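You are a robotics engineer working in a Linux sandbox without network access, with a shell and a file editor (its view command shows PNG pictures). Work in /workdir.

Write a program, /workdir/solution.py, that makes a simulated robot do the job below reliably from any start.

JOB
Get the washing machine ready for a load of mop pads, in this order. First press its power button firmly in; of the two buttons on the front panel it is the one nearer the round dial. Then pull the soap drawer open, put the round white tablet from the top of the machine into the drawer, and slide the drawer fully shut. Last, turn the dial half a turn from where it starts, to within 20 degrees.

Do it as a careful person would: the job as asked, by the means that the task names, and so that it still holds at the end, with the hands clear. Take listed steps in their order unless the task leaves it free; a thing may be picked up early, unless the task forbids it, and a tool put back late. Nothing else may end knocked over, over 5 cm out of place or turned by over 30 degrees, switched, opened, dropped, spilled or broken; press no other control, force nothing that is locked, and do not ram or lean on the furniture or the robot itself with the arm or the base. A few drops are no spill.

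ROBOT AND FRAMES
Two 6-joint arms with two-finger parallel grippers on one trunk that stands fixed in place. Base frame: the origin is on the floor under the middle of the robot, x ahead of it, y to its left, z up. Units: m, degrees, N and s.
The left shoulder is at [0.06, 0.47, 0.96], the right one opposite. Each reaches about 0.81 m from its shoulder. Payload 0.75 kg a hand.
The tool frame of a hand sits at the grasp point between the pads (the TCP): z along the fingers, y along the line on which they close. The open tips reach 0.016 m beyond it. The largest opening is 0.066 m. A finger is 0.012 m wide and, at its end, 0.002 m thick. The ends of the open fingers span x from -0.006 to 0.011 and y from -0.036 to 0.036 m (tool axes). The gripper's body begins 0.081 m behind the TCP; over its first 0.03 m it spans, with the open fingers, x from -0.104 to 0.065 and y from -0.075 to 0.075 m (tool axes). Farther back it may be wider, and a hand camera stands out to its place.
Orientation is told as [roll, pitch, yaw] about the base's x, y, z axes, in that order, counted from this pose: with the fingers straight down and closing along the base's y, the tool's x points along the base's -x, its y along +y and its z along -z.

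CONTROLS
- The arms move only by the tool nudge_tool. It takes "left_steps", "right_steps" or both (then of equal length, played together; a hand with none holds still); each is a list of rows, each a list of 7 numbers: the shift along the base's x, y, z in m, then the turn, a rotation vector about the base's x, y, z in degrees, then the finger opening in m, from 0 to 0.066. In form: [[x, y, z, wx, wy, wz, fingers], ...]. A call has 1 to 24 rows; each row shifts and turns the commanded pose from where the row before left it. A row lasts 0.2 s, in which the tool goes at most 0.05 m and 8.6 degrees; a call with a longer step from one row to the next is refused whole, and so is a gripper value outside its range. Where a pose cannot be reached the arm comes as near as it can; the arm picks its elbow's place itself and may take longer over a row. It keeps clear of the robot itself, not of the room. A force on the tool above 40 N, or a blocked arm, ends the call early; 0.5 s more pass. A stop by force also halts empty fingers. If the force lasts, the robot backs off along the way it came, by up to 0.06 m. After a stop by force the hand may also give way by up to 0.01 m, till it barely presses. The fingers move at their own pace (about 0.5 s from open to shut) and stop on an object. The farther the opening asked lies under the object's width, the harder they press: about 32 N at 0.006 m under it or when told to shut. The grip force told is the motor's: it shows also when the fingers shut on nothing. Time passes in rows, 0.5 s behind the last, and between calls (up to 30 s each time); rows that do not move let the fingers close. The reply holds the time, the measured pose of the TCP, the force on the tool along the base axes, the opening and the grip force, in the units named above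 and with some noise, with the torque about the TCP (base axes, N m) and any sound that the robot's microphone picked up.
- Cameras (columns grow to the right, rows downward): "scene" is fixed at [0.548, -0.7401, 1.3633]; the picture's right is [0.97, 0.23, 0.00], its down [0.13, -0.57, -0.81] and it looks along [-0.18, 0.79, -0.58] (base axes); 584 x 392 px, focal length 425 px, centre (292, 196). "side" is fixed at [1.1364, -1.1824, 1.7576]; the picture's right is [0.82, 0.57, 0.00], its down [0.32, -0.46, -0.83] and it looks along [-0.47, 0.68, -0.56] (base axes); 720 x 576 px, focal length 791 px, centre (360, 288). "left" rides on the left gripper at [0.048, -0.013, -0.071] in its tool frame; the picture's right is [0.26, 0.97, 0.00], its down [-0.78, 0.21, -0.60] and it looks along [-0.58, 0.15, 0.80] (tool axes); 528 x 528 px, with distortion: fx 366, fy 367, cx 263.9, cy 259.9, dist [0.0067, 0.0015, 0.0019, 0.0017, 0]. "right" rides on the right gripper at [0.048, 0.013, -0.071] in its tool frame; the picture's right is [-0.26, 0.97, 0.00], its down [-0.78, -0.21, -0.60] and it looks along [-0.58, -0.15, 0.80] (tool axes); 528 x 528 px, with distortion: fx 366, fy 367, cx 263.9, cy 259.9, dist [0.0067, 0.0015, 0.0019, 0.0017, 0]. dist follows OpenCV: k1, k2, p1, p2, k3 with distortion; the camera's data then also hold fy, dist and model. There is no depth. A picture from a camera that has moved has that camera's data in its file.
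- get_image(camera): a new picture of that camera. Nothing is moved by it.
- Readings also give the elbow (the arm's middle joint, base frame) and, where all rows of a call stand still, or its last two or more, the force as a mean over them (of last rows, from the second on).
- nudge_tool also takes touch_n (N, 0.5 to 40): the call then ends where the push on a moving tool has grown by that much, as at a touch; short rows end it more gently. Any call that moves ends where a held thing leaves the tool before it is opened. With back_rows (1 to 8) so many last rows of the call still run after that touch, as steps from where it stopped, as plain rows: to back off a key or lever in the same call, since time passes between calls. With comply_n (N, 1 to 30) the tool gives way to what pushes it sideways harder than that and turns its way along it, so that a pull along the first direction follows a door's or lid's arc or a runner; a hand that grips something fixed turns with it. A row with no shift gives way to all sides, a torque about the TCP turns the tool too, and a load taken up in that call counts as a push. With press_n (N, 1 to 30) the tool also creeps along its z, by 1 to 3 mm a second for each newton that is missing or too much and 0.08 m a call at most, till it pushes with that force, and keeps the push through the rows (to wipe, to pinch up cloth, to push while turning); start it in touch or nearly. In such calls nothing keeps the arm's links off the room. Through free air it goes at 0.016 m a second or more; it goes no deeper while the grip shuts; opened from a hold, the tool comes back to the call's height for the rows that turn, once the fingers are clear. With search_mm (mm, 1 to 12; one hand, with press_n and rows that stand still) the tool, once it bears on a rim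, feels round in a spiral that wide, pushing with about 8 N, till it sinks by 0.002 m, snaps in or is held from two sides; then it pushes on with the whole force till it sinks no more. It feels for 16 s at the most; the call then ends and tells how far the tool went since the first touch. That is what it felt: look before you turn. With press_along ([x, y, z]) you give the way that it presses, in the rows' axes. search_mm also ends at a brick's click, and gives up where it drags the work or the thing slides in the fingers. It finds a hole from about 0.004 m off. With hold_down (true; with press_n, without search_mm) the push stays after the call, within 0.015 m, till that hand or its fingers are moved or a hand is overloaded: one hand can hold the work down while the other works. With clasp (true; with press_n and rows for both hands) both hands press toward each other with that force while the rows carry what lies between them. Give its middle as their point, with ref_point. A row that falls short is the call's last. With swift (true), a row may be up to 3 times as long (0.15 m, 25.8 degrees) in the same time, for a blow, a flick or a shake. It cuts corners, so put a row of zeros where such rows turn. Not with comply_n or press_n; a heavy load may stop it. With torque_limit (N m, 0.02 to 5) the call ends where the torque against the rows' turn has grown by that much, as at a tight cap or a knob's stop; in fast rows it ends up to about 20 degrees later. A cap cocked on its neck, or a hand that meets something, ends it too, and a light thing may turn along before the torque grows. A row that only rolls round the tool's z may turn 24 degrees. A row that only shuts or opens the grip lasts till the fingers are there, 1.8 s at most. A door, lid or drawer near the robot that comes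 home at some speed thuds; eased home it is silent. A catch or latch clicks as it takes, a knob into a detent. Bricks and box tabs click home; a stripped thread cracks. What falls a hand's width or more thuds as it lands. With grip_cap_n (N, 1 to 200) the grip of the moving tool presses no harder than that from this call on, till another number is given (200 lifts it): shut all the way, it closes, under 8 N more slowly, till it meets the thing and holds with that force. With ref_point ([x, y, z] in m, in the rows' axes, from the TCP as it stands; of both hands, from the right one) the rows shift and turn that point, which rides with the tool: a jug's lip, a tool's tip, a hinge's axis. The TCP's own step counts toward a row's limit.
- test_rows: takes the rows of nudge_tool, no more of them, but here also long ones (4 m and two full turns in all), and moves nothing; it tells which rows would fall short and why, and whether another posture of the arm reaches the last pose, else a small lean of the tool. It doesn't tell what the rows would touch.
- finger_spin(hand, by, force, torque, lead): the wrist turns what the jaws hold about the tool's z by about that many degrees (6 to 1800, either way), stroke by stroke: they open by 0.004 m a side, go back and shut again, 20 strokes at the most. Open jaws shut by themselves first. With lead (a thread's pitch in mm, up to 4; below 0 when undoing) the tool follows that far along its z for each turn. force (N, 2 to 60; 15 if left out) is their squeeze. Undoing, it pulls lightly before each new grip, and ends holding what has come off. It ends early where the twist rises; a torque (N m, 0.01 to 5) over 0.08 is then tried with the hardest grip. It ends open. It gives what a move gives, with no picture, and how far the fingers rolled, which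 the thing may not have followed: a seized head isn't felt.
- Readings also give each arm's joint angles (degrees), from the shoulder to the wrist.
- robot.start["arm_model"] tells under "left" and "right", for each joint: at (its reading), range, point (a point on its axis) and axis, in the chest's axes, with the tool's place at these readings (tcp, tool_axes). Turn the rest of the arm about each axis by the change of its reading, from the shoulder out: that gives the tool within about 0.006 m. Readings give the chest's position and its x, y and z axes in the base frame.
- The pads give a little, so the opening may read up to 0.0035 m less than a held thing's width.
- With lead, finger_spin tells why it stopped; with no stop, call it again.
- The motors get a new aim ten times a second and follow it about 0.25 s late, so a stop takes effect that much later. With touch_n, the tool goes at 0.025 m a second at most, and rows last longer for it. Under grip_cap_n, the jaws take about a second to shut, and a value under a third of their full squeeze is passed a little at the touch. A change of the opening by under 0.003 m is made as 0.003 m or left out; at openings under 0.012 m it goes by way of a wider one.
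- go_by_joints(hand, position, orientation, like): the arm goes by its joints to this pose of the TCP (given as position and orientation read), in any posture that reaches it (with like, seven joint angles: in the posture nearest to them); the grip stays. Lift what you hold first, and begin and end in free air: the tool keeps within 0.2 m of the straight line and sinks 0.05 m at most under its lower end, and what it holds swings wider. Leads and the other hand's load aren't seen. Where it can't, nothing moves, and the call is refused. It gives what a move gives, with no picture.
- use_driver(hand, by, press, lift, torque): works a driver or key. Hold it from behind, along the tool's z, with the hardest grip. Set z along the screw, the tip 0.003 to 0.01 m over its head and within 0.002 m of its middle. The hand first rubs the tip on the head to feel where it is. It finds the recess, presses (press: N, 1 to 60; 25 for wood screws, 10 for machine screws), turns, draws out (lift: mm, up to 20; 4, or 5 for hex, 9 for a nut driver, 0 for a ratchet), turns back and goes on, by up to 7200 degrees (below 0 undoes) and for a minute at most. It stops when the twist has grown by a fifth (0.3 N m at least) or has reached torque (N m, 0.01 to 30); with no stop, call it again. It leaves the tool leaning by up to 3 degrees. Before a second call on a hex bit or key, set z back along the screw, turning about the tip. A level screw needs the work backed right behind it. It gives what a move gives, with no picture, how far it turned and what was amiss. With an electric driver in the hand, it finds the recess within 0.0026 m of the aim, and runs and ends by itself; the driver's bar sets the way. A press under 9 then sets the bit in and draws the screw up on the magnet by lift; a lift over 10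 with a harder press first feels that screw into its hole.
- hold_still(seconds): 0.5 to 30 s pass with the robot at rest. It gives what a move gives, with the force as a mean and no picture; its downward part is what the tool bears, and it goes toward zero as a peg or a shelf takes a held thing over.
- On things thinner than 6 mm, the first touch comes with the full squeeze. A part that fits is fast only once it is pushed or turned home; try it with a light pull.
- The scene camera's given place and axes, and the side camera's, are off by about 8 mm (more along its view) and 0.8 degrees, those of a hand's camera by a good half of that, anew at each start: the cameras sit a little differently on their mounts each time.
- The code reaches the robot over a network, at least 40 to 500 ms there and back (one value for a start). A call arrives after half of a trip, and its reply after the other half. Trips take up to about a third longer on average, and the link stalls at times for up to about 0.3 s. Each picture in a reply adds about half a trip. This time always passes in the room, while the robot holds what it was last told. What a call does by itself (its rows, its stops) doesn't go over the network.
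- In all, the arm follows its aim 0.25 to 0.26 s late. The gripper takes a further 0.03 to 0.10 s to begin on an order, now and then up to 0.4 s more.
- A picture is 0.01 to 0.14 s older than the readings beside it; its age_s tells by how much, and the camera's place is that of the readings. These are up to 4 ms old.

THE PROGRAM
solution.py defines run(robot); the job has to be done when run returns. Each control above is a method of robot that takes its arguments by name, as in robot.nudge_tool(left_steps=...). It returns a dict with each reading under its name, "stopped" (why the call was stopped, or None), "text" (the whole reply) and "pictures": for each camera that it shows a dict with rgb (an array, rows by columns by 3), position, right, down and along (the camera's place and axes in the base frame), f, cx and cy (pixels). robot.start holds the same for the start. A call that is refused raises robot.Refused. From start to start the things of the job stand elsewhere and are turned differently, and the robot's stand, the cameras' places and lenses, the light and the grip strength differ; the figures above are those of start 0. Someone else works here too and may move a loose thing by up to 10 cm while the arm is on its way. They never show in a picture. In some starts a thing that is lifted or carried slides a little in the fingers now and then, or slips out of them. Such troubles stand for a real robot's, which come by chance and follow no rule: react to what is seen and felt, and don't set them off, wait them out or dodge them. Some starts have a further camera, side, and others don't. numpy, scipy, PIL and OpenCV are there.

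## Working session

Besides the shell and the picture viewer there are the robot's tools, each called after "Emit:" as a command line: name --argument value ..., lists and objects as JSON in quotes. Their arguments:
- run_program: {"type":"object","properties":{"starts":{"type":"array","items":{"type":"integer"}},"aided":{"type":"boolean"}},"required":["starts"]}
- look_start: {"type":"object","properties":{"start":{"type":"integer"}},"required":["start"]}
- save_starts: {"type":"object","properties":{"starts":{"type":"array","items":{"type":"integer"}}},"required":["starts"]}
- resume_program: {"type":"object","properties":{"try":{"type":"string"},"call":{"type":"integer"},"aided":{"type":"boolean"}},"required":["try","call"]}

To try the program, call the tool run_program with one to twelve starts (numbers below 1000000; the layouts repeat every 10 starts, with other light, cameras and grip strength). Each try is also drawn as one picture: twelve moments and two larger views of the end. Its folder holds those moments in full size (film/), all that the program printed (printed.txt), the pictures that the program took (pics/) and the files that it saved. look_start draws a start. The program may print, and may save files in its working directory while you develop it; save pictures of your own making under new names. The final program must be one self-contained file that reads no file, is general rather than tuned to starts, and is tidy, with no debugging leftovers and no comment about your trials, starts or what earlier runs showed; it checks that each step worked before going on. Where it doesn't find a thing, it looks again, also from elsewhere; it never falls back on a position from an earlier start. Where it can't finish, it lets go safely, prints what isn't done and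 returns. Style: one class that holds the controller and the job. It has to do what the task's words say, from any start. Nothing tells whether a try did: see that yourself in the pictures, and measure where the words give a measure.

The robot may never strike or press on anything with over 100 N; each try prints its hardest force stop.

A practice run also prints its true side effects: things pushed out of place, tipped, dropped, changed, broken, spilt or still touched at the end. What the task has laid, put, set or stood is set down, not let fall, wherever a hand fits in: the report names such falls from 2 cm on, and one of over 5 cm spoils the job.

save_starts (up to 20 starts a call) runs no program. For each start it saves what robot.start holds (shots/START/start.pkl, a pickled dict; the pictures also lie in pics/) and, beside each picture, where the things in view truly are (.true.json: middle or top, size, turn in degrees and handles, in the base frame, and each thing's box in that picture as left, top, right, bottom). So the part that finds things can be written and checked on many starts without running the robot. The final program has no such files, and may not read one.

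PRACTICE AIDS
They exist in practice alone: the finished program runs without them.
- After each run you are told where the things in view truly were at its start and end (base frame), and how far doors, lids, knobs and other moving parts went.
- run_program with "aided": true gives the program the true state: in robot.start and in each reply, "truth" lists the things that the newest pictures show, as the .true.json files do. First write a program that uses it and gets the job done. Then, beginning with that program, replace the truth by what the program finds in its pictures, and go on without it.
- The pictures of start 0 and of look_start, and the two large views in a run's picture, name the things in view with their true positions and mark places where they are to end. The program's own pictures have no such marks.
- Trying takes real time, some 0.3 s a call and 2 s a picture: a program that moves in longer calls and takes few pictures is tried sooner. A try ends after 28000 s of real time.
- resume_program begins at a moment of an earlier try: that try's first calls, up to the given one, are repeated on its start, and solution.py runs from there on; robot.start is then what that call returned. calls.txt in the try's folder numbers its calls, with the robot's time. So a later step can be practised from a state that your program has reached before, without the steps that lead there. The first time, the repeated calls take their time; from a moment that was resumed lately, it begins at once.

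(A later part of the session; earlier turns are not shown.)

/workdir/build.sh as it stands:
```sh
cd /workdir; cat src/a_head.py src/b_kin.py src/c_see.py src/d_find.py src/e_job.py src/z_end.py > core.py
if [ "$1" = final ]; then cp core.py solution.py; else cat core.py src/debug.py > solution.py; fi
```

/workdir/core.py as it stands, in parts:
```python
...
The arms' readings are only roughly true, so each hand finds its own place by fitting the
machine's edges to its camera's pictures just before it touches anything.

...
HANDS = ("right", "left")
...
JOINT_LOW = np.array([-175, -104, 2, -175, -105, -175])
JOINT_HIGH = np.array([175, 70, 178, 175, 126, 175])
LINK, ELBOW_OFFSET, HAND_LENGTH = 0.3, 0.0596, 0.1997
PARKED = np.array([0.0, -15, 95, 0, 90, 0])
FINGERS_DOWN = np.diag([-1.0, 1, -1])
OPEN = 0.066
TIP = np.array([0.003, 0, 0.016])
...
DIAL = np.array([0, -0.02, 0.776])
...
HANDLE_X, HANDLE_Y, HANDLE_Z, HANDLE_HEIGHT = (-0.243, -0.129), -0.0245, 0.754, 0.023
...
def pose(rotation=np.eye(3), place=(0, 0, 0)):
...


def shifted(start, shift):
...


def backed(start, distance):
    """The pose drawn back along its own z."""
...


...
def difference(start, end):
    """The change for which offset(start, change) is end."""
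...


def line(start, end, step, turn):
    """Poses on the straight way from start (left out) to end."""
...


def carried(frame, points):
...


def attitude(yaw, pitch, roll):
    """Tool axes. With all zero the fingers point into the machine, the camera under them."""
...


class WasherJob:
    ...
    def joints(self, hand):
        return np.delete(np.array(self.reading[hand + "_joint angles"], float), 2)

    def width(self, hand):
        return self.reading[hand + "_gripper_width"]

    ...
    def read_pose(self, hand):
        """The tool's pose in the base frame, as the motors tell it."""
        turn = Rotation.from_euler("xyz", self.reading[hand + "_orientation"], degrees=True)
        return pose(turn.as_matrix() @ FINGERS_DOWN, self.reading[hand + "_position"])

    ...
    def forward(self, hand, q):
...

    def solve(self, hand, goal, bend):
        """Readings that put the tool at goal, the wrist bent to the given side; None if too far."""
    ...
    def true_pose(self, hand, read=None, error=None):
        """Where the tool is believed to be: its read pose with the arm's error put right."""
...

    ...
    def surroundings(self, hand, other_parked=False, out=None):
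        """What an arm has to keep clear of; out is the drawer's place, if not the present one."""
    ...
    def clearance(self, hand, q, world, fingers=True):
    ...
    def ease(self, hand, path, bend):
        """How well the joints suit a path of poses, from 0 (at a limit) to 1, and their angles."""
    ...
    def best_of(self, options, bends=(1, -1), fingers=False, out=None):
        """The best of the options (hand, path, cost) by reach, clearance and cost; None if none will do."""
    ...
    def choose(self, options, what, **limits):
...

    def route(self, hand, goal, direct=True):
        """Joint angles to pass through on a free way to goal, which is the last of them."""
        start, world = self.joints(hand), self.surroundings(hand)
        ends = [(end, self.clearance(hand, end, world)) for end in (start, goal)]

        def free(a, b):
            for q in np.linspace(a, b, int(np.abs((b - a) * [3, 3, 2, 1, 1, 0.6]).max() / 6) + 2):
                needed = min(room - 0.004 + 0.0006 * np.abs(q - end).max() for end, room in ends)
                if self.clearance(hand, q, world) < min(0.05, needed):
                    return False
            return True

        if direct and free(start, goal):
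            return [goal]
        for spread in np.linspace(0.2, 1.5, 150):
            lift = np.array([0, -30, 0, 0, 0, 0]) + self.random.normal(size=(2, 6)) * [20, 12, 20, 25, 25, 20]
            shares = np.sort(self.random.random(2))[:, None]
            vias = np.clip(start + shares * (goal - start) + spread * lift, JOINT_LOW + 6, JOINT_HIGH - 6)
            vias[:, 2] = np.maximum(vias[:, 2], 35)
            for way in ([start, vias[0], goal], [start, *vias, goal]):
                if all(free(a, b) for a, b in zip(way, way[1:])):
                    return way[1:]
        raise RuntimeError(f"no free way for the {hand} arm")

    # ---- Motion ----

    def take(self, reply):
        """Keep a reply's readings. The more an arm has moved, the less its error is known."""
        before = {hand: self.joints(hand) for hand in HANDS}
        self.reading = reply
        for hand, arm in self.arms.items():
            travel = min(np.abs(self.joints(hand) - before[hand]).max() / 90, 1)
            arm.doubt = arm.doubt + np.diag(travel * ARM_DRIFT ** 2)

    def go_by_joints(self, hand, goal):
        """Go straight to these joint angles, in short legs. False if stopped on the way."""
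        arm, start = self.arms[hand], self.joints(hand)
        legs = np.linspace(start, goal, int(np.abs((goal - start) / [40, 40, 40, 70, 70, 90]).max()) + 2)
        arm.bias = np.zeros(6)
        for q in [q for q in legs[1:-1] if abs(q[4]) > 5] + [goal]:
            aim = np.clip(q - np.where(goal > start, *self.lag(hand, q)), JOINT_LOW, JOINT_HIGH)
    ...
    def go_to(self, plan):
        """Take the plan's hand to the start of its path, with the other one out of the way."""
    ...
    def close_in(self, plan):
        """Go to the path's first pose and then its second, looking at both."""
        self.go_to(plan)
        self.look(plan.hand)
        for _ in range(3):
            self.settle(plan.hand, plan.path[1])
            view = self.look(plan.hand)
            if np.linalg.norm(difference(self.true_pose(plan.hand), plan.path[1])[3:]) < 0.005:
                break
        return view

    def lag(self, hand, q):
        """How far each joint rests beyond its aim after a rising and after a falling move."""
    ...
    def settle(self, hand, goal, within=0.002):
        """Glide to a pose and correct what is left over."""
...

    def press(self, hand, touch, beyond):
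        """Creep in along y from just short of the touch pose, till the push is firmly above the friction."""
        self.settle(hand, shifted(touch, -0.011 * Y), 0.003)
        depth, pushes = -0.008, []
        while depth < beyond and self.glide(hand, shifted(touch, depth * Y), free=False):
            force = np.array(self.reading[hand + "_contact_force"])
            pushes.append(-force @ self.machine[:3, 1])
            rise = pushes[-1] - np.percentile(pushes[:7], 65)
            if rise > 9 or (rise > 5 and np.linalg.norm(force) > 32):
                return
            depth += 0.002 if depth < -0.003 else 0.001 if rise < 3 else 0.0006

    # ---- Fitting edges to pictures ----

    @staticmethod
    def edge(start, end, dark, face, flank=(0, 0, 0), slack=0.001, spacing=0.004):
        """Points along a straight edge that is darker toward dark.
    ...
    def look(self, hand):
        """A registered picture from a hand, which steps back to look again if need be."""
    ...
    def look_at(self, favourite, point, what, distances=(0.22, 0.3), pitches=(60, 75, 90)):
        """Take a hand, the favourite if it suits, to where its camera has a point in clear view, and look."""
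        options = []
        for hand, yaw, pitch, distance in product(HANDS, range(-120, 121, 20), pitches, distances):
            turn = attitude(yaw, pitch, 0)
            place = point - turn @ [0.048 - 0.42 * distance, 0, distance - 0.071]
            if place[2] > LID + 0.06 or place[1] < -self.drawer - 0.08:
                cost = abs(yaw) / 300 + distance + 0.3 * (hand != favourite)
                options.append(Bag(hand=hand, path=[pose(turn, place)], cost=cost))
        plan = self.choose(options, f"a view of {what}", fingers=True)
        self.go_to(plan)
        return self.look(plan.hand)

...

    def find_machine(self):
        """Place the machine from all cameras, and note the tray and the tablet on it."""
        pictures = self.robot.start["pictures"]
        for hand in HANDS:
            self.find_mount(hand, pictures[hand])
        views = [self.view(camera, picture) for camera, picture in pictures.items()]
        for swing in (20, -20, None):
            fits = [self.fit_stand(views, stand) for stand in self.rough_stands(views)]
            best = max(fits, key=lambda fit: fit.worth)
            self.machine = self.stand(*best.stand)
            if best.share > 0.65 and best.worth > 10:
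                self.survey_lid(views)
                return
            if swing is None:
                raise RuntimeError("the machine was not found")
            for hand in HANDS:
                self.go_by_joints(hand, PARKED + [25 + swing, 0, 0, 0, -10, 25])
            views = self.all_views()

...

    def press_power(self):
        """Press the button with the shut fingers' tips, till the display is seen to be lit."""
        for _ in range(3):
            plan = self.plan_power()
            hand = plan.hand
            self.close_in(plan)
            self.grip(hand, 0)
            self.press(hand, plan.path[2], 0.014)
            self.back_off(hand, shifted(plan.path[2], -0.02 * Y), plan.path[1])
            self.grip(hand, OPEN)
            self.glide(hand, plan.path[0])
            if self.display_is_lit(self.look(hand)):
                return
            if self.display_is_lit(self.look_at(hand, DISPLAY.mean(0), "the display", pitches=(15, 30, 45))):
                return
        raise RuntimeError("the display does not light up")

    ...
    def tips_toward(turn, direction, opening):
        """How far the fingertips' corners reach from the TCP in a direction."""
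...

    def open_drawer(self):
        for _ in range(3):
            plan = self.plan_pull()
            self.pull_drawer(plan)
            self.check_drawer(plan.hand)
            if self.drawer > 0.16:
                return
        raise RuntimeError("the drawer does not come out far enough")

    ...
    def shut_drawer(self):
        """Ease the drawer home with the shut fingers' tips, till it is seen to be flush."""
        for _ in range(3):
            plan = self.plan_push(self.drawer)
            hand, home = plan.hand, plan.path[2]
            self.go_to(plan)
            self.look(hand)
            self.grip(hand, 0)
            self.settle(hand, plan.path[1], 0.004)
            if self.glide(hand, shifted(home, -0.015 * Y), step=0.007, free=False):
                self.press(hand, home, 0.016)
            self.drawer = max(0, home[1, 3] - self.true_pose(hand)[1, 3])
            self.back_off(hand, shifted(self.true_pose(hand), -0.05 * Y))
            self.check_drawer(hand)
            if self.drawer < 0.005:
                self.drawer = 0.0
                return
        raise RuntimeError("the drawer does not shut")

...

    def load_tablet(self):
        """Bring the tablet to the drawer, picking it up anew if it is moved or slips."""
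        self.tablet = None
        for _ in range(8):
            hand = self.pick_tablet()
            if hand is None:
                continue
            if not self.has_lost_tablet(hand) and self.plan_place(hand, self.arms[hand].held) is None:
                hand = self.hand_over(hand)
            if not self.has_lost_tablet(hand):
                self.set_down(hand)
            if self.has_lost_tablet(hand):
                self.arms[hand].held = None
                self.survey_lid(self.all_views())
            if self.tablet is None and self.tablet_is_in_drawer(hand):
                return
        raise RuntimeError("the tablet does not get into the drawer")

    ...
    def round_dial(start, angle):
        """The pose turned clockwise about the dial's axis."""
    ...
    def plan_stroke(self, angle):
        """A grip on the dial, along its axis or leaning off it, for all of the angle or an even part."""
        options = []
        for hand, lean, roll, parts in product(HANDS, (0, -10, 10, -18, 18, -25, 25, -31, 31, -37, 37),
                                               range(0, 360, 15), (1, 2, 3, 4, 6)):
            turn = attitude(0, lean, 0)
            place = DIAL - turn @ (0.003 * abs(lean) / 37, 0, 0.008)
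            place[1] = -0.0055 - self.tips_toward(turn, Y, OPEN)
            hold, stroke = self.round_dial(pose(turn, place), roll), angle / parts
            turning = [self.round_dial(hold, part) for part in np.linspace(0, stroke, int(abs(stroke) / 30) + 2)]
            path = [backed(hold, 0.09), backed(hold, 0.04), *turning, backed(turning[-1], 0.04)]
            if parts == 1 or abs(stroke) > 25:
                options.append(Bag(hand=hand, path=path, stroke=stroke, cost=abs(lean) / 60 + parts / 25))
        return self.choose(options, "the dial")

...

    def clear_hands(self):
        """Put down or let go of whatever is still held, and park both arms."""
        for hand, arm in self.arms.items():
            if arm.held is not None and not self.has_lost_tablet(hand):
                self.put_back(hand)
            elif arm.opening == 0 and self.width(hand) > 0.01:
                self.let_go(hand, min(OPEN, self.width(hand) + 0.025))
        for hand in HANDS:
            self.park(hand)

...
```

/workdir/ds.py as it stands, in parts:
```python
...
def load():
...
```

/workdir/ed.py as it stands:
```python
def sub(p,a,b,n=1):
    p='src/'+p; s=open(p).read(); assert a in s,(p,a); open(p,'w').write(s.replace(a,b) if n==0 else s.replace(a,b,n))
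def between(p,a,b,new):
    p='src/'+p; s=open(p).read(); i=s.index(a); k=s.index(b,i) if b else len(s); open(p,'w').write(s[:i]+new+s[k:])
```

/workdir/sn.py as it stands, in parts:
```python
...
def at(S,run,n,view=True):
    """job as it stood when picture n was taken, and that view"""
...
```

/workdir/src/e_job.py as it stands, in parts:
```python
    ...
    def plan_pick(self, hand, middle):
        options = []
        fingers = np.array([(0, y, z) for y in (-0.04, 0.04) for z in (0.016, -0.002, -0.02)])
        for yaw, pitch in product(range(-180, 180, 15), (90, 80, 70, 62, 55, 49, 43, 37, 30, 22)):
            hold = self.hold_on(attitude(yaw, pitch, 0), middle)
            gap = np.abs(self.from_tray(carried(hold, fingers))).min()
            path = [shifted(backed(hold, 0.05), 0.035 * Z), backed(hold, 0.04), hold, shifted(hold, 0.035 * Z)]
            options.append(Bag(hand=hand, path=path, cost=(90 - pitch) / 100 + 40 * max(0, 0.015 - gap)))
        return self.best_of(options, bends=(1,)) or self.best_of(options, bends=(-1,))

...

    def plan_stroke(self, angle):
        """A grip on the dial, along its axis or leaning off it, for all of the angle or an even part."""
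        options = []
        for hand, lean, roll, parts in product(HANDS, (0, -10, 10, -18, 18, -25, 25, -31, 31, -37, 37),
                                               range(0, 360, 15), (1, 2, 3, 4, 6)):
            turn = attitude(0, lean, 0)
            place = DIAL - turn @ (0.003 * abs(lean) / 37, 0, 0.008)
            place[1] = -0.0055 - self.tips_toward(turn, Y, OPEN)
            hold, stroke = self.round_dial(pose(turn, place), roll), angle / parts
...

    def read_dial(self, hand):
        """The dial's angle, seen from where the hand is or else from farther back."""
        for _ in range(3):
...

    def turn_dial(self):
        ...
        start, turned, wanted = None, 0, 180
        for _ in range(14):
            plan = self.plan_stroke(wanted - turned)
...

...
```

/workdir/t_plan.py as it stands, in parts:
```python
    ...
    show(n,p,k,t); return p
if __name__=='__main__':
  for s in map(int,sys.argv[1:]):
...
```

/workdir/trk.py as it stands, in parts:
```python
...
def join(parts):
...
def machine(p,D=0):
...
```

View /workdir/pics/m.png

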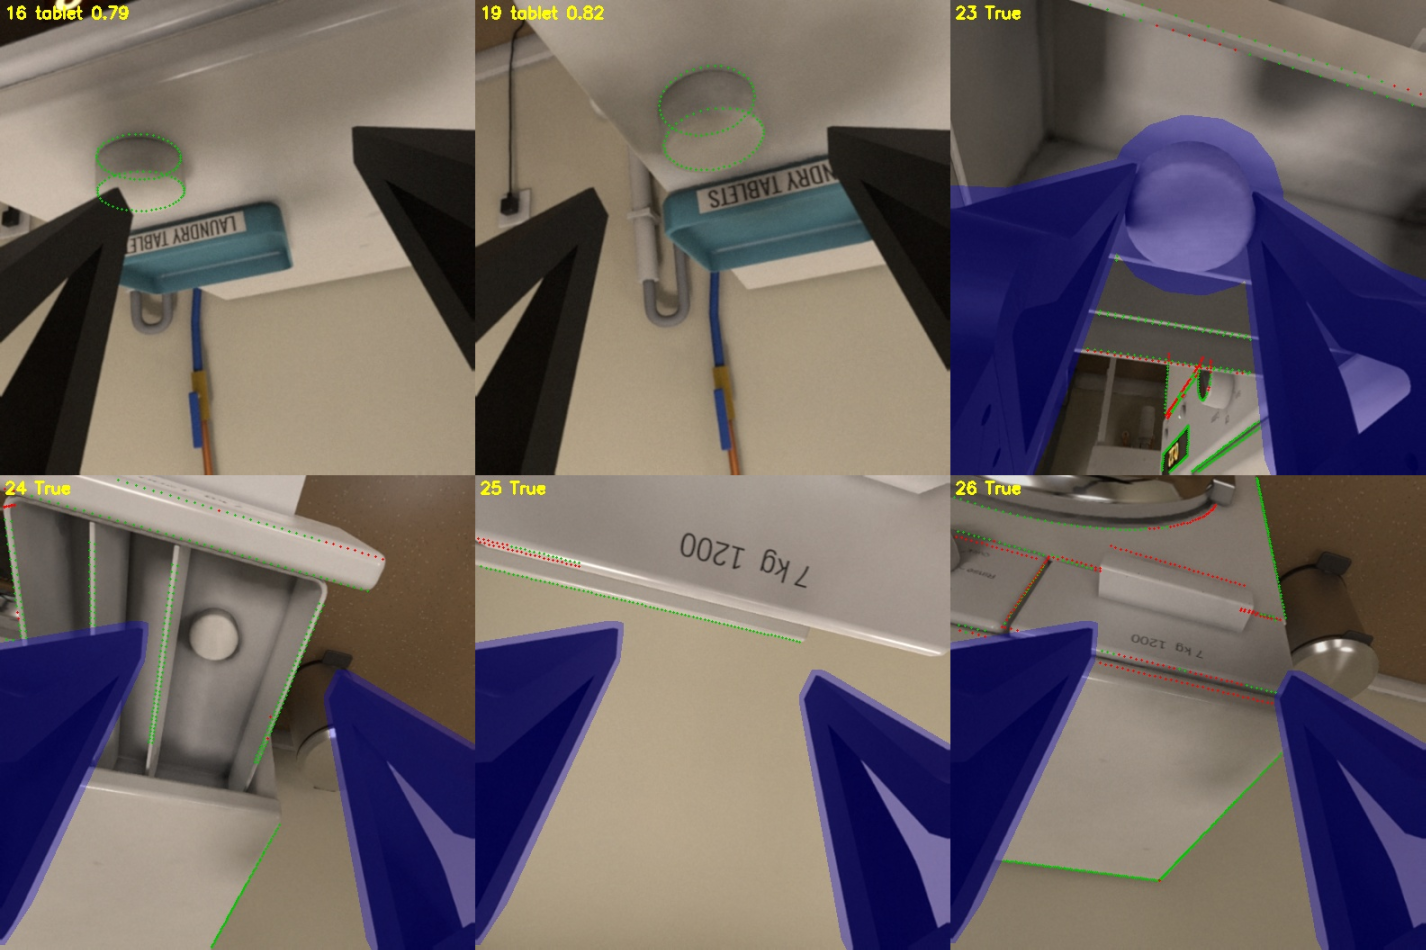

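```bash
cd /workdir; for r in runs/01[013]*; do echo -n "$r "; grep -A200 "^shut_drawer" $r/log.txt | grep -B200 -m1 "^turn_dial" | grep -E "register|measure_drawer" | sed -E 's/ +register\(view([0-9]+)\) -> (\w+) share ([0-9.]+) len ([0-9]+).*/v\1 \3 \4;/; s/ +measure_drawer\(view[0-9]+\) -> ([0-9.None]+).*/ => \1/' | tr '\n' ' '; echo; done; cat runs/013*/log.txt | grep -o "dq\[.*\]" | tr -d 'dq[]' | python3 -c "
import sys,numpy as np
a=np.loadtxt(sys.stdin); print(len(a)); print(np.percentile(a,[0,2,10,50,90,98,100],axis=0).round(1))"; python3 - <<'E'
from sn import *
import core as S, time
j=at(S,'013_start29',8,False); w=j.surroundings('right'); q=j.joints('right')
t=time.time()
for _ in range(1000): j.clearance('right',q,w)
print(time.time()-t,'ms')
E
```

```text
runs/010_start0 v19 0.94 1597; v20 0.88 1967;  => 0.0000 
runs/010_start2 
runs/010_start7 
runs/010_start8 
runs/011_start1 v29 0.73 1316; v30 0.92 1911;  => 0.0000 
runs/011_start2 v19 0.83 1218; v20 0.91 2014;  => 0.0000 
runs/011_start3 v19 0.85 1267; v20 0.90 1849;  => 0.0000 
runs/011_start4 v19 0.84 1358; v20 0.82 1726;  => 0.0000 
runs/011_start5 v19 0.87 1213; v20 0.89 1912;  => 0.0000 
runs/011_start7 v19 0.84 1055; v20 0.92 1926;  => 0.0000 
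runs/011_start8 v21 0.72 479; v22 0.78 1689;  => 0.0020 
runs/013_start20 v19 0.86 1341; v20 0.88 1823;  => 0.0000 
runs/013_start21 v19 0.78 1026; v20 0.90 1994;  => 0.0000 
runs/013_start22 v19 0.87 1198; v20 0.85 1769;  => 0.0000 
runs/013_start26 v20 0.81 1297; v21 0.87 1792;  => 0.0000 
runs/013_start28 v25 0.65 452; v26 0.58 1249;  => 0.0020 
runs/013_start29 
120
[[-0.3 -2.1 -1.5 -2.4 -0.8 -2.2]
 [-0.2 -0.5 -0.7 -1.  -0.6 -0.6]
 [-0.1 -0.2 -0.4 -0.4 -0.3 -0.4]
 [ 0.  -0.  -0.2  0.   0.   0. ]
 [ 0.2  0.3  0.1  0.5  0.3  0.4]
 [ 0.3  0.4  0.3  0.8  0.7  0.9]
 [ 0.3  3.   0.3  2.4  0.9  2.4]]
0.13795900344848633 ms
```

```bash
cd /workdir; cat > e3.py <<'E'
from ed import *
sub('a_head.py','''PARKED = np.array([0.0, -15, 95, 0, 90, 0])
''','''PARKED = np.array([0.0, -15, 95, 0, 90, 0])
SWEEP = np.array([3, 3, 2, 1, 1, 0.6])  # how far each joint moves the hand, compared with the others
''')
between('b_kin.py','    def route(self','    # ---- Motion','''    def route(self, hand, goal, direct=True):
        """Joint angles to pass through on a free way to goal, which is the last of them."""
        start, world = self.joints(hand), self.surroundings(hand)
        ends = [(end, self.clearance(hand, end, world)) for end in (start, goal)]

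        def free_share(a, b):
            for share in np.linspace(0, 1, int(np.abs((b - a) * SWEEP).max() / 6) + 2):
                q = a + share * (b - a)
                needed = min(room - 0.004 + margin / 80 * np.abs(q - end).max() for end, room in ends)
                if self.clearance(hand, q, world) < min(margin, needed):
                    return 0.7 * share
            return 1

        for margin in (0.05, 0.04, 0.03, 0.02):
            if direct and free_share(start, goal) == 1:
                return [goal]
            way = self.connect(start, goal, free_share)
            if way:
                while len(way) > 3:
                    spare = [k for k in range(1, len(way) - 1) if free_share(way[k - 1], way[k + 1]) == 1]
                    if not spare:
                        break
                    del way[spare[0]]
                return way[1:]
        raise RuntimeError(f"no free way for the {hand} arm")

    def connect(self, start, goal, free_share):
        """Grow a tree of free moves from each end toward random places, till both get to the same one."""
        trees = [[start]], [[goal]]
        for spread in np.linspace(0.2, 1.5, 400):
            lift = np.array([0, -30, 0, 0, 0, 0]) + self.random.normal(size=6) * [20, 15, 20, 25, 25, 20]
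            via = np.clip(start + self.random.random() * (goal - start) + spread * lift, JOINT_LOW + 6, JOINT_HIGH - 6)
            via[2], shares = max(via[2], 35), []
            for tree in trees:
                way = min(tree, key=lambda way: np.linalg.norm((via - way[-1]) * SWEEP))
                shares.append(free_share(way[-1], via))
                if shares[-1] > 0.1:
                    tree.append(way + [way[-1] + shares[-1] * (via - way[-1])])
            if min(shares) == 1:
                return trees[0][-1] + trees[1][-1][-2::-1]
        return None

''')
between('b_kin.py','    def press(self',None,'''    def press(self, hand, touch, beyond):
        """Creep in along y from just short of the touch pose, till the push is firmly above the friction."""
        def push():
            return -np.dot(self.reading[hand + "_contact_force"], self.machine[:3, 1])

        self.settle(hand, shifted(touch, -0.012 * Y), 0.003)
        depth, friction = -0.01, [push()]
        while depth < beyond and self.glide(hand, shifted(touch, depth * Y), free=False):
            rise = push() - np.percentile(friction[:7], 65)
            strained = np.linalg.norm(self.reading[hand + "_contact_force"]) > 32
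            if push() > 21 and rise > (4 if strained else 8):
                return
            friction.append(push())
            depth += 0.0012 if rise < 3 else 0.0006

''')
sub('e_job.py','''            self.go_to(plan)
            self.look(hand)
            self.grip(hand, 0)
''','''            self.go_to(plan)
            self.register(self.view(hand))
            self.grip(hand, 0)
''')
sub('e_job.py','''            self.drawer = max(0, home[1, 3] - self.true_pose(hand)[1, 3])
''','''            short = home[1, 3] - self.true_pose(hand)[1, 3]
            self.drawer = short if short > 0.012 else 0.0
''')
sub('e_job.py','''(0, -10, 10, -18, 18, -25, 25, -31, 31, -37, 37),
                                               range(0, 360, 15), (1, 2, 3, 4, 6)):
            turn''','''(0, -10, 10, -18, 18, -25, 25, -31, 31, -37, 37, -44, 44),
                                               range(0, 360, 15), (1, 2, 3, 4, 6, 8)):
            if parts > 1 and abs(angle) / parts < 12:
                continue
            turn''')
sub('e_job.py','''            if parts == 1 or abs(stroke) > 25:
                options.append''','''            options.append''')
E
python3 e3.py; sh build.sh
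cat > dry.py <<'E'
"""Kinematic dry run of the whole job with perfect perception: tests the planners."""
import sys,time,pickle,numpy as np,core as S
from core import *
from types import SimpleNamespace as Bag
np.set_printoptions(precision=3,suppress=True,linewidth=200)
D=pickle.load(open('/workdir/shots/0/start.pkl','rb'))
class Refused(Exception): pass
class Dry(S.WasherJob):
    def __init__(s,stand,tab,tray,seed):
        st={k:v for k,v in D.items() if k!='pictures'}; st['pictures']={}
        super().__init__(Bag(start=st,Refused=Refused)); s.reading=dict(st,stopped=None,text='')
        r=s.r=np.random.default_rng(seed); s.random=np.random.default_rng(seed+1)
        s.machine=s.stand(*stand); s.T=np.r_[tab,0.86]; s.tray=tray; s.out=0; s.dial=0; s.on=False; s.hold={h:None for h in HANDS}
        s.low=9; s.notes=[]; s.calls=0; s.strokes=0; s.worst=0; s.vias=0; s.where='lid'
        for h in HANDS:
            s.arms[h].error=r.normal(size=9)*np.array([.4,.4,.5,2.2,2,2.5,.003,.005,.003]); s.put(h,s.joints(h))
    def put(s,h,q):
        before=s.true_pose(h)
        s.reading[h+'_joint angles']=np.insert(q,2,0); T=s.forward(h,q); s.reading[h+'_position']=T[:3,3]
        s.reading[h+'_orientation']=Rotation.from_matrix(T[:3,:3]@FINGERS_DOWN).as_euler('xyz',degrees=True)
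        now=s.true_pose(h)
        if s.hold[h]=='handle': s.out+=before[1,3]-now[1,3]
        if s.hold[h]=='dial': s.dial+=difference(before,now)[1]
        if s.hold[h]=='tablet': s.T=carried(now@np.linalg.inv(before),s.T)
    def send(s,h,aims):
        s.calls+=1
        for a in aims:
            q=a+np.mean(s.lag(h,a),axis=0)
            if ((q<JOINT_LOW-1)|(q>JOINT_HIGH+1)).any(): s.notes.append('limit %s %s'%(s.step,q.round(0)))
        return True
    def glide(s,h,*goals,step=.015,free=True):
        q,here=s.joints(h),s.true_pose(h); bend=np.sign(q[4]); qs=[]
        for g in goals:
            for t in line(here,g,step,5):
                w=s.solve(h,t,bend)
                if w is None or np.abs(w-q).max()>45: s.notes.append('glide fails in '+s.step); return False
                q=w; qs.append(q)
            here=g
        s.calls+=1
        for q in qs:
            if ((q<JOINT_LOW)|(q>JOINT_HIGH)).any(): s.notes.append('limit %s %s'%(s.step,q.round(0))); return False
            s.put(h,q)
        return True
    def go_by_joints(s,h,goal):
        s.calls+=1; s.put(h,goal+s.r.normal(size=6)*.3); return True
    def route(s,h,goal,direct=True):
        t=time.time(); w=super().route(h,goal,direct); s.worst=max(s.worst,time.time()-t); s.vias=max(s.vias,len(w)); return w
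    def grip(s,h,o):
        s.arms[h].opening=o; p=s.true_pose(h)[:3,3]; s.hold[h]=None; w=o
        if o==0:
            if np.linalg.norm(p-s.T)<.025: s.hold[h],w='tablet',.038
            elif np.linalg.norm(p-DIAL)<.02: s.hold[h],w='dial',.051; s.strokes+=1
            elif abs(p[2]-HANDLE_Z)<.01 and p[0]<-.1 and abs(p[1]+s.out+.02)<.02: s.hold[h],w='handle',.022
        s.reading[h+'_gripper_width']=w; return w
    def press(s,h,touch,beyond):
        s.settle(h,shifted(touch,-.012*Y)); ok=s.glide(h,shifted(touch,.005*Y))
        if ok and touch[0,3]>0: s.on=True
        elif ok: s.out=0
    def find_machine(s): s.survey_lid(0)
    def survey_lid(s,v): s.tablet=s.T.copy() if s.T[2]>.8 else None
    def view(s,c,p=None): return None
    def find_grain(s,*a): pass
    def register(s,v): return True
    def spot_tablet(s,v,floor,*a): return s.T.copy() if abs(s.T[2]-floor-.01)<.02 else None
    def measure_tablet(s,*a): return Bag(middle=s.T.copy(),score=1)
    def measure_drawer(s,v): return s.out
    def display_is_lit(s,v): return s.on
    def pointer_angle(s,v): return s.dial+s.r.normal()*3
    def go(s):
        for s.step in ('find_machine','press_power','open_drawer','load_tablet','shut_drawer','turn_dial','clear_hands'):
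            try: getattr(s,s.step)()
            except RuntimeError as e: return 'FAIL %s: %s'%(s.step,e)
        return 'ok'
def one(a):
    stand,tab,tray,seed=a; j=Dry(stand,tab,tray,seed); t=time.time(); r=j.go()
    return r,'%s tab%s seed %d: %s strokes %d calls %d route %.1fs vias %d cpu %.0f %s'%(np.array(stand),np.array(tab),seed,r,j.strokes,j.calls,j.worst,j.vias,time.time()-t,sorted(set(j.notes))[:3] or '')
if __name__=='__main__':
    from multiprocessing import Pool
    A,B,C=(.573,-.127,-45),(.609,-.091,-45),(.666,-.045,-90)
    lay=[(A,(-.212,.117)),(A,(.134,.048)),(B,(.056,.022)),(A,(.074,.037)),(A,(.017,.021)),(B,(-.146,.148)),(A,(-.137,.337)),(A,(-.256,.067)),(C,(.17,.025)),(A,(-.19,.175))]
    n,move=int(sys.argv[1]),float(sys.argv[2]); r=np.random.default_rng(int(sys.argv[3])); jobs=[]
    for k in range(n):
        st,tab=lay[k%10] if len(sys.argv)<5 else lay[int(sys.argv[4])]
        a=r.random()*6.283; tab=np.clip(np.array(tab)+move*np.array([np.cos(a),np.sin(a)]),(-.275,.022),(.275,.5))
        jobs.append((tuple(np.array(st)+r.normal(size=3)*[.005,.005,.5]),tab,None,k))
    res=Pool(2).map(one,jobs,1)
    for ok,line_ in res:
        if ok!='ok' or '[\'' in line_ or n<=10: print(line_)
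    print(sum(ok=='ok' for ok,_ in res),'of',n)
E
export OMP_NUM_THREADS=1 OPENBLAS_NUM_THREADS=1; time python3 dry.py 10 0 0
```

```text
[  0.572  -0.124 -44.948] tab[-0.212  0.117] seed 0: ok strokes 1 calls 61 route 1.2s vias 4 cpu 3 
[  0.575  -0.12  -44.526] tab[0.134 0.048] seed 1: ok strokes 1 calls 63 route 1.0s vias 5 cpu 3 
[  0.603  -0.094 -44.979] tab[0.056 0.022] seed 2: ok strokes 1 calls 59 route 0.2s vias 3 cpu 1 
[  0.572  -0.133 -45.366] tab[0.074 0.037] seed 3: ok strokes 1 calls 59 route 1.0s vias 3 cpu 3 
[  0.571  -0.125 -44.479] tab[0.017 0.022] seed 4: ok strokes 1 calls 60 route 0.7s vias 4 cpu 2 
[  0.616  -0.094 -44.824] tab[-0.146  0.148] seed 5: ok strokes 2 calls 70 route 0.6s vias 3 cpu 3 
[  0.573  -0.131 -45.461] tab[-0.137  0.337] seed 6: ok strokes 1 calls 63 route 1.5s vias 3 cpu 4 
[  0.574  -0.132 -45.105] tab[-0.256  0.067] seed 7: ok strokes 1 calls 62 route 0.9s vias 3 cpu 2 
[  0.669  -0.044 -89.822] tab[0.17  0.025] seed 8: ok strokes 10 calls 153 route 0.5s vias 3 cpu 8 
[  0.572  -0.123 -44.253] tab[-0.19   0.175] seed 9: ok strokes 1 calls 61 route 1.7s vias 3 cpu 4 
10 of 10
real	0m18.417s
user	0m33.378s
sys	0m0.062s
```

```bash
cd /workdir; export OMP_NUM_THREADS=1 OPENBLAS_NUM_THREADS=1; time python3 dry.py 200 0.1 1 | cut -c1-220
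```

```text
[  0.575  -0.13  -44.709] tab[0.096 0.141] seed 1: FAIL load_tablet: no arm can reach the tablet strokes 0 calls 26 route 1.0s vias 5 cpu 1 
[  0.564  -0.128 -45.211] tab[-0.04   0.313] seed 6: FAIL load_tablet: no arm can reach the tablet strokes 0 calls 25 route 0.1s vias 3 cpu 0 
[  0.676  -0.042 -89.668] tab[0.187 0.022] seed 8: FAIL turn_dial: no arm can reach the dial strokes 0 calls 59 route 0.3s vias 2 cpu 2 
[  0.576  -0.13  -45.001] tab[0.226 0.086] seed 21: FAIL load_tablet: no arm can reach the tablet strokes 0 calls 24 route 0.5s vias 3 cpu 1 
[  0.611  -0.087 -44.872] tab[0.015 0.113] seed 22: FAIL load_tablet: no arm can reach the tablet strokes 0 calls 24 route 0.3s vias 3 cpu 1 
[  0.606  -0.093 -44.734] tab[0.017 0.114] seed 32: FAIL load_tablet: no arm can reach the tablet strokes 0 calls 25 route 0.3s vias 4 cpu 1 
[  0.57   -0.133 -44.741] tab[-0.041  0.365] seed 56: FAIL load_tablet: no arm can reach the tablet strokes 0 calls 23 route 1.0s vias 2 cpu 1 
[  0.568  -0.132 -45.094] tab[0.12  0.147] seed 81: FAIL load_tablet: no arm can reach the tablet strokes 0 calls 24 route 1.1s vias 3 cpu 1 
[  0.614  -0.085 -44.992] tab[0.035 0.12 ] seed 82: FAIL load_tablet: no arm can reach the tablet strokes 0 calls 25 route 0.7s vias 4 cpu 1 
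[  0.665  -0.046 -90.847] tab[0.155 0.124] seed 98: FAIL load_tablet: no arm can reach the tablet strokes 0 calls 25 route 0.1s vias 3 cpu 0 
[  0.575  -0.129 -44.973] tab[0.184 0.135] seed 111: FAIL load_tablet: no arm can reach the tablet strokes 0 calls 24 route 0.7s vias 3 cpu 1 
[  0.62   -0.086 -45.14 ] tab[0.018 0.114] seed 112: FAIL load_tablet: no arm can reach the tablet strokes 0 calls 23 route 1.1s vias 2 cpu 1 
[  0.658  -0.044 -89.688] tab[0.099 0.095] seed 118: FAIL load_tablet: no arm can reach the tablet strokes 0 calls 26 route 0.0s vias 3 cpu 0 
[  0.614  -0.082 -44.91 ] tab[0.067 0.121] seed 142: FAIL load_tablet: no arm can reach the tablet strokes 0 calls 23 route 1.7s vias 2 cpu 2 
[  0.651  -0.047 -90.166] tab[0.095 0.091] seed 148: FAIL load_tablet: no arm can reach the tablet strokes 0 calls 26 route 0.0s vias 3 cpu 0 
[  0.574  -0.13  -45.535] tab[0.104 0.132] seed 163: FAIL load_tablet: no arm can reach the tablet strokes 0 calls 24 route 0.4s vias 3 cpu 1 
[  0.606  -0.096 -44.51 ] tab[0.133 0.086] seed 182: FAIL load_tablet: no arm can reach the tablet strokes 0 calls 24 route 0.3s vias 3 cpu 1 
[  0.605  -0.087 -44.898] tab[0.009 0.111] seed 192: FAIL load_tablet: no arm can reach the tablet strokes 0 calls 25 route 0.1s vias 4 cpu 0 
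182 of 200
real	5m2.985s
user	10m1.484s
sys	0m0.093s
```

```bash
cd /workdir; cat > t3.py <<'E'
from dry import *
j=Dry((.676,-.045,-90),(0,0.1),None,0); 
for h in HANDS: j.arms[h].error*=0
j.tablet=None
w=j.surroundings('right',True)
print('     ',' '.join('%12d'%r for r in range(-60,91,15)))
for lean in (10,18,25,31,37,44,52,60,70):
  for sgn in (1,-1):
    row=[]
    for roll in range(-60,91,15):
        turn=attitude(0,lean,0 if sgn>0 else 180); place=DIAL-turn@(0.003,0,0.008); place[1]=-0.0055-j.tips_toward(turn,Y,OPEN)
        hold=j.round_dial(pose(turn,place),roll); q=j.solve('right',hold,1)
        row.append('%12s'%('-' if q is None else '%d/%d/%d:%d'%(q[1],q[2],q[4],1000*j.clearance('right',q,w,False))))
    print('%3d %s'%(lean,'+' if sgn>0 else '-'),' '.join(row))
E
python3 t3.py
```

```text
               -60          -45          -30          -15            0           15           30           45           60           75           90
 10 +            -            -            -            -  84/27/46:63  81/34/44:61  79/39/43:60  78/42/42:61  79/43/43:49  80/43/44:41  81/42/46:35
 10 -            -            -            -            -  85/26/46:53  82/32/44:54  81/37/43:57  80/39/42:58  80/41/43:48  81/41/44:40  82/39/46:36
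 18 +            -            -            -            -  81/29/43:62  76/40/38:62  73/46/35:62  73/50/34:62  73/52/36:53  75/52/40:41  78/50/44:33
 18 -            -            -            -            -  81/29/43:61  77/39/38:58  74/45/35:56  74/49/34:57  74/51/36:52  76/51/39:41  78/49/43:35
 25 +            -            -            -            -  80/26/43:59  73/41/33:58  70/49/27:58  69/54/26:57  70/57/30:56  72/57/36:42  76/54/42:31
 25 -            -            -            -            -  80/27/43:59  73/41/33:55  71/49/28:53  70/54/26:54  71/56/30:53  73/56/36:42  76/53/42:32
 31 +            -            -            -            -  83/15/47:56  72/40/31:55  68/50/21:53  67/56/19:45  68/59/24:42  71/59/33:41  75/56/42:28
 31 -            -            -            -            -  81/20/45:53  72/40/31:52  68/50/22:51  67/56/19:51  68/58/24:51  71/58/33:41  75/55/42:29
 37 +            -            -            -            -            -  71/37/31:52  67/49/17:44  65/56/11:33  67/59/19:28  70/59/31:28  75/56/41:25
 37 -            -            -            -            -            -  71/38/31:44  67/50/17:42  66/56/11:42  67/59/20:42  70/59/31:41  75/56/41:27
 44 +            -            -            -            -            -  73/29/36:45  66/46/16:34   65/55/1:19  66/58/16:11  70/58/30:11  76/54/42:11
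 44 -            -            -            -            -            -  73/31/35:33  66/47/16:31   65/55/2:30  66/59/16:30  70/59/30:30  76/54/42:23
 52 +            -            -            -            -            -            -  68/39/25:24   66/50/10:4  67/54/17:-9  71/54/31:-9  78/49/43:-9
 52 -            -            -            -            -            -            -  68/41/23:17   65/51/9:16  67/55/17:16  71/55/31:16  78/50/44:16
 60 +            -            -            -            -            -            -  75/22/40:19  69/41/24:-3 70/47/25:-30 74/47/35:-30 82/40/45:-30
 60 -            -            -            -            -            -            -   73/27/37:3   68/43/23:1   69/49/24:1   74/48/35:1   81/42/46:1
 70 +            -            -            -            -            -            -            -            - 78/28/39:-35 83/27/43:-56            -
 70 -            -            -            -            -            -            -            - 79/19/44:-17 76/33/38:-17 81/32/43:-17            -
```

```bash
cd /workdir; cat > t3.py <<'E'
from dry import *
j=Dry((.676,-.042,-89.668),(0,0.1),None,8); 
j.tablet=None; print(j.arms['right'].error)
res=[]
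for lean,roll,stroke,bend in product((25,28,31,34,37,40,44),np.arange(0,360,7.5),(22.5,30,36),(1,-1)):
  for sg in (1,-1):
    turn=attitude(0,sg*lean,0); place=DIAL-turn@(0.003*lean/37,0,0.008); place[1]=-0.0055-j.tips_toward(turn,Y,OPEN)
    hold=j.round_dial(pose(turn,place),roll); turning=[j.round_dial(hold,p) for p in np.linspace(0,stroke,3)]
    path=[backed(hold,.09),backed(hold,.04),*turning,backed(turning[-1],.04)]
    e,q=j.ease('right',path,bend)
    if q is not None: res.append((e,sg*lean,roll,stroke,bend,q))
res.sort(key=lambda r:-r[0])
for s in (22.5,30,36):
  for r in [r for r in res if r[3]==s][:3]: print(r[:5]); print(r[5].round(0).T[[1,3,4,5]])
E
python3 t3.py
```

```text
[-0.695 -0.535 -0.681 -0.774 -4.625 -0.472 -0.003  0.004  0.003]
(np.float64(0.30155632701369656), -37, np.float64(210.0), 22.5, 1)
[[  49.   59.   68.   67.   68.   59.]
 [-107.  -93.  -71. -112. -159. -164.]
 [  24.   21.   21.   16.   19.   26.]
 [ -23.  -39.  -63.  -13.   41.   47.]]
(np.float64(0.24765348777742702), 34, np.float64(30.0), 22.5, -1)
[[ 49.  59.  69.  68.  68.  60.]
 [ 68.  80.  99.  64.  29.  22.]
 [-18. -15. -14. -10. -13. -20.]
 [-18. -32. -53. -10.  34.  41.]]
(np.float64(0.19441106089458343), -34, np.float64(210.0), 22.5, 1)
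[[  50.   59.   69.   68.   68.   60.]
 [-112. -101.  -82. -116. -150. -157.]
 [  28.   25.   23.   19.   22.   29.]
 [ -17.  -31.  -51.   -9.   33.   41.]]
(np.float64(0.19321230364456882), 34, np.float64(30.0), 30, -1)
[[ 49.  59.  69.  68.  69.  61.]
 [ 68.  80.  99.  51.  16.  13.]
 [-18. -15. -14. -10. -17. -25.]
 [-18. -32. -53.   7.  52.  56.]]
(np.float64(0.13704714069988883), -34, np.float64(210.0), 30, 1)
[[  50.   59.   69.   68.   69.   61.]
 [-112. -101.  -82. -129. -163. -166.]
 [  28.   25.   23.   20.   27.   34.]
 [ -17.  -31.  -51.    7.   51.   55.]]
(np.float64(0.08338688391607109), -37, np.float64(210.0), 30, 1)
[[  49.   59.   68.   67.   69.   60.]
 [-107.  -93.  -71. -131. -172. -174.]
 [  24.   21.   21.   16.   24.   32.]
 [ -23.  -39.  -63.    8.   60.   62.]]
(np.float64(0.06859092269678227), 37, np.float64(30.0), 36, -1)
[[ 48.  58.  68.  67.  70.  62.]
 [ 74.  89. 111.  35.   1.   1.]
 [-14. -12. -12.  -7. -20. -28.]
 [-25. -41. -65.  24.  71.  71.]]
(np.float64(-0.010417924924720979), 37, np.float64(22.5), 36, -1)
[[ 49.  60.  70.  67.  68.  60.]
 [ 95. 107. 123.  73.   8.   6.]
 [-18. -17. -19.  -6. -14. -21.]
 [-51. -65. -83. -19.  58.  60.]]
(np.float64(-0.020122915834798506), 34, np.float64(30.0), 36, -1)
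[[ 49.  59.  69.  68.  70.  62.]
 [ 68.  80.  99.  41.  10.   8.]
 [-18. -15. -14. -11. -21. -29.]
 [-18. -32. -53.  19.  63.  65.]]
```

```bash
cd /workdir; cat > e4.py <<'E'
from ed import *
between('e_job.py','    def plan_stroke','    def read_dial','''    def strokes(self, angle, leans, rolls, counts):
        """Ways to grip the dial, leaning off its axis, and turn it by an even part of the angle."""
        for lean, side, roll, count in product(leans, (1, -1), rolls, counts):
            stroke = angle / count
            if count > 1 and abs(stroke) < 12:
                continue
            turn = attitude(0, side * lean, 0)
            place = DIAL - turn @ (0.003 * lean / 37, 0, 0.008)
            place[1] = -0.0055 - self.tips_toward(turn, Y, OPEN)
            angles = roll + np.linspace(0, stroke, int(abs(stroke) / 30) + 3)
            turning = [self.round_dial(pose(turn, place), part) for part in angles]
            path = [backed(turning[0], 0.09), backed(turning[0], 0.04), *turning, backed(turning[-1], 0.04)]
            yield from (Bag(hand=hand, path=path, stroke=stroke, cost=lean / 60 + count / 15) for hand in HANDS)

    def plan_stroke(self, angle):
        """One or a few long strokes if an arm can make them, else short ones with the hand leaning more."""
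        plan = self.best_of(self.strokes(angle, (0, 10, 18), range(0, 360, 15), (1, 2, 3)))
        if plan and plan.ease > 0.4:
            return plan
        return self.choose(self.strokes(angle, range(19, 41, 3), range(0, 360, 6), (1, 2, 3, 4, 5, 6, 8, 12)),
                           "the dial")

''')
sub('e_job.py','for _ in range(14):','for _ in range(20):')
sub('e_job.py','(90, 80, 70, 62, 55, 49, 43, 37, 30, 22)','(90, 80, 70, 62, 55, 49, 43, 38, 35, 33, 28, 22)')
E
python3 e4.py; sh build.sh; export OMP_NUM_THREADS=1 OPENBLAS_NUM_THREADS=1; time python3 dry.py 10 0 1 8 | cut -c1-220
```

```text
multiprocessing.pool.RemoteTraceback: 
"""
Traceback (most recent call last):
  File "/workdir/dry.py", line 75, in one
    stand,tab,tray,seed=a; j=Dry(stand,tab,tray,seed); t=time.time(); r=j.go()
                                                                        ~~~~^^
  File "/workdir/dry.py", line 71, in go
    try: getattr(s,s.step)()
         ~~~~~~~~~~~~~~~~~^^
  File "/workdir/core.py", line 1436, in turn_dial
    plan = self.plan_stroke(wanted - turned)
  File "/workdir/core.py", line 1417, in plan_stroke
    plan = self.best_of(self.strokes(angle, (0, 10, 18), range(0, 360, 15), (1, 2, 3)))
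                        ~~~~~~~~~~~~^^^^^^^^^^^^^^^^^^^^^^^^^^^^^^^^^^^^^^^^^^^^^^^^^^
TypeError: 'int' object is not callable
"""

The above exception was the direct cause of the following exception:

Traceback (most recent call last):
  File "/workdir/dry.py", line 86, in <module>
    res=Pool(2).map(one,jobs,1)
TypeError: 'int' object is not callable

real	0m7.805s
user	0m12.987s
sys	0m0.059s
```

```bash
cd /workdir; sed -i 's/s\.strokes/s.nstrokes/g; s/j\.strokes/j.nstrokes/' dry.py; export OMP_NUM_THREADS=1 OPENBLAS_NUM_THREADS=1; time python3 dry.py 10 0 1 8 | cut -c1-220
```

```text
[  0.67   -0.043 -90.652] tab[0.17  0.025] seed 0: ok strokes 7 calls 125 route 1.0s vias 2 cpu 18 
[  0.668  -0.048 -89.709] tab[0.17  0.025] seed 1: ok strokes 7 calls 126 route 0.2s vias 3 cpu 14 
[  0.667  -0.045 -89.727] tab[0.17  0.025] seed 2: ok strokes 8 calls 130 route 1.3s vias 2 cpu 20 
[  0.665  -0.047 -89.701] tab[0.17  0.025] seed 3: ok strokes 7 calls 128 route 0.7s vias 3 cpu 19 
[  0.665  -0.049 -90.129] tab[0.17  0.025] seed 4: ok strokes 8 calls 130 route 0.6s vias 2 cpu 17 
[  0.665  -0.039 -89.497] tab[0.17  0.025] seed 5: ok strokes 8 calls 133 route 0.9s vias 3 cpu 20 
[  0.657  -0.046 -90.211] tab[0.17  0.025] seed 6: ok strokes 4 calls 101 route 1.0s vias 3 cpu 9 
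[  0.667  -0.034 -90.556] tab[0.17  0.025] seed 7: ok strokes 7 calls 125 route 0.6s vias 3 cpu 16 
[  0.676  -0.042 -89.668] tab[0.17  0.025] seed 8: ok strokes 9 calls 140 route 0.3s vias 2 cpu 17 
[  0.658  -0.044 -89.945] tab[0.17  0.025] seed 9: ok strokes 5 calls 110 route 1.3s vias 3 cpu 12 
10 of 10
real	1m24.447s
user	2m40.407s
sys	0m0.136s
```

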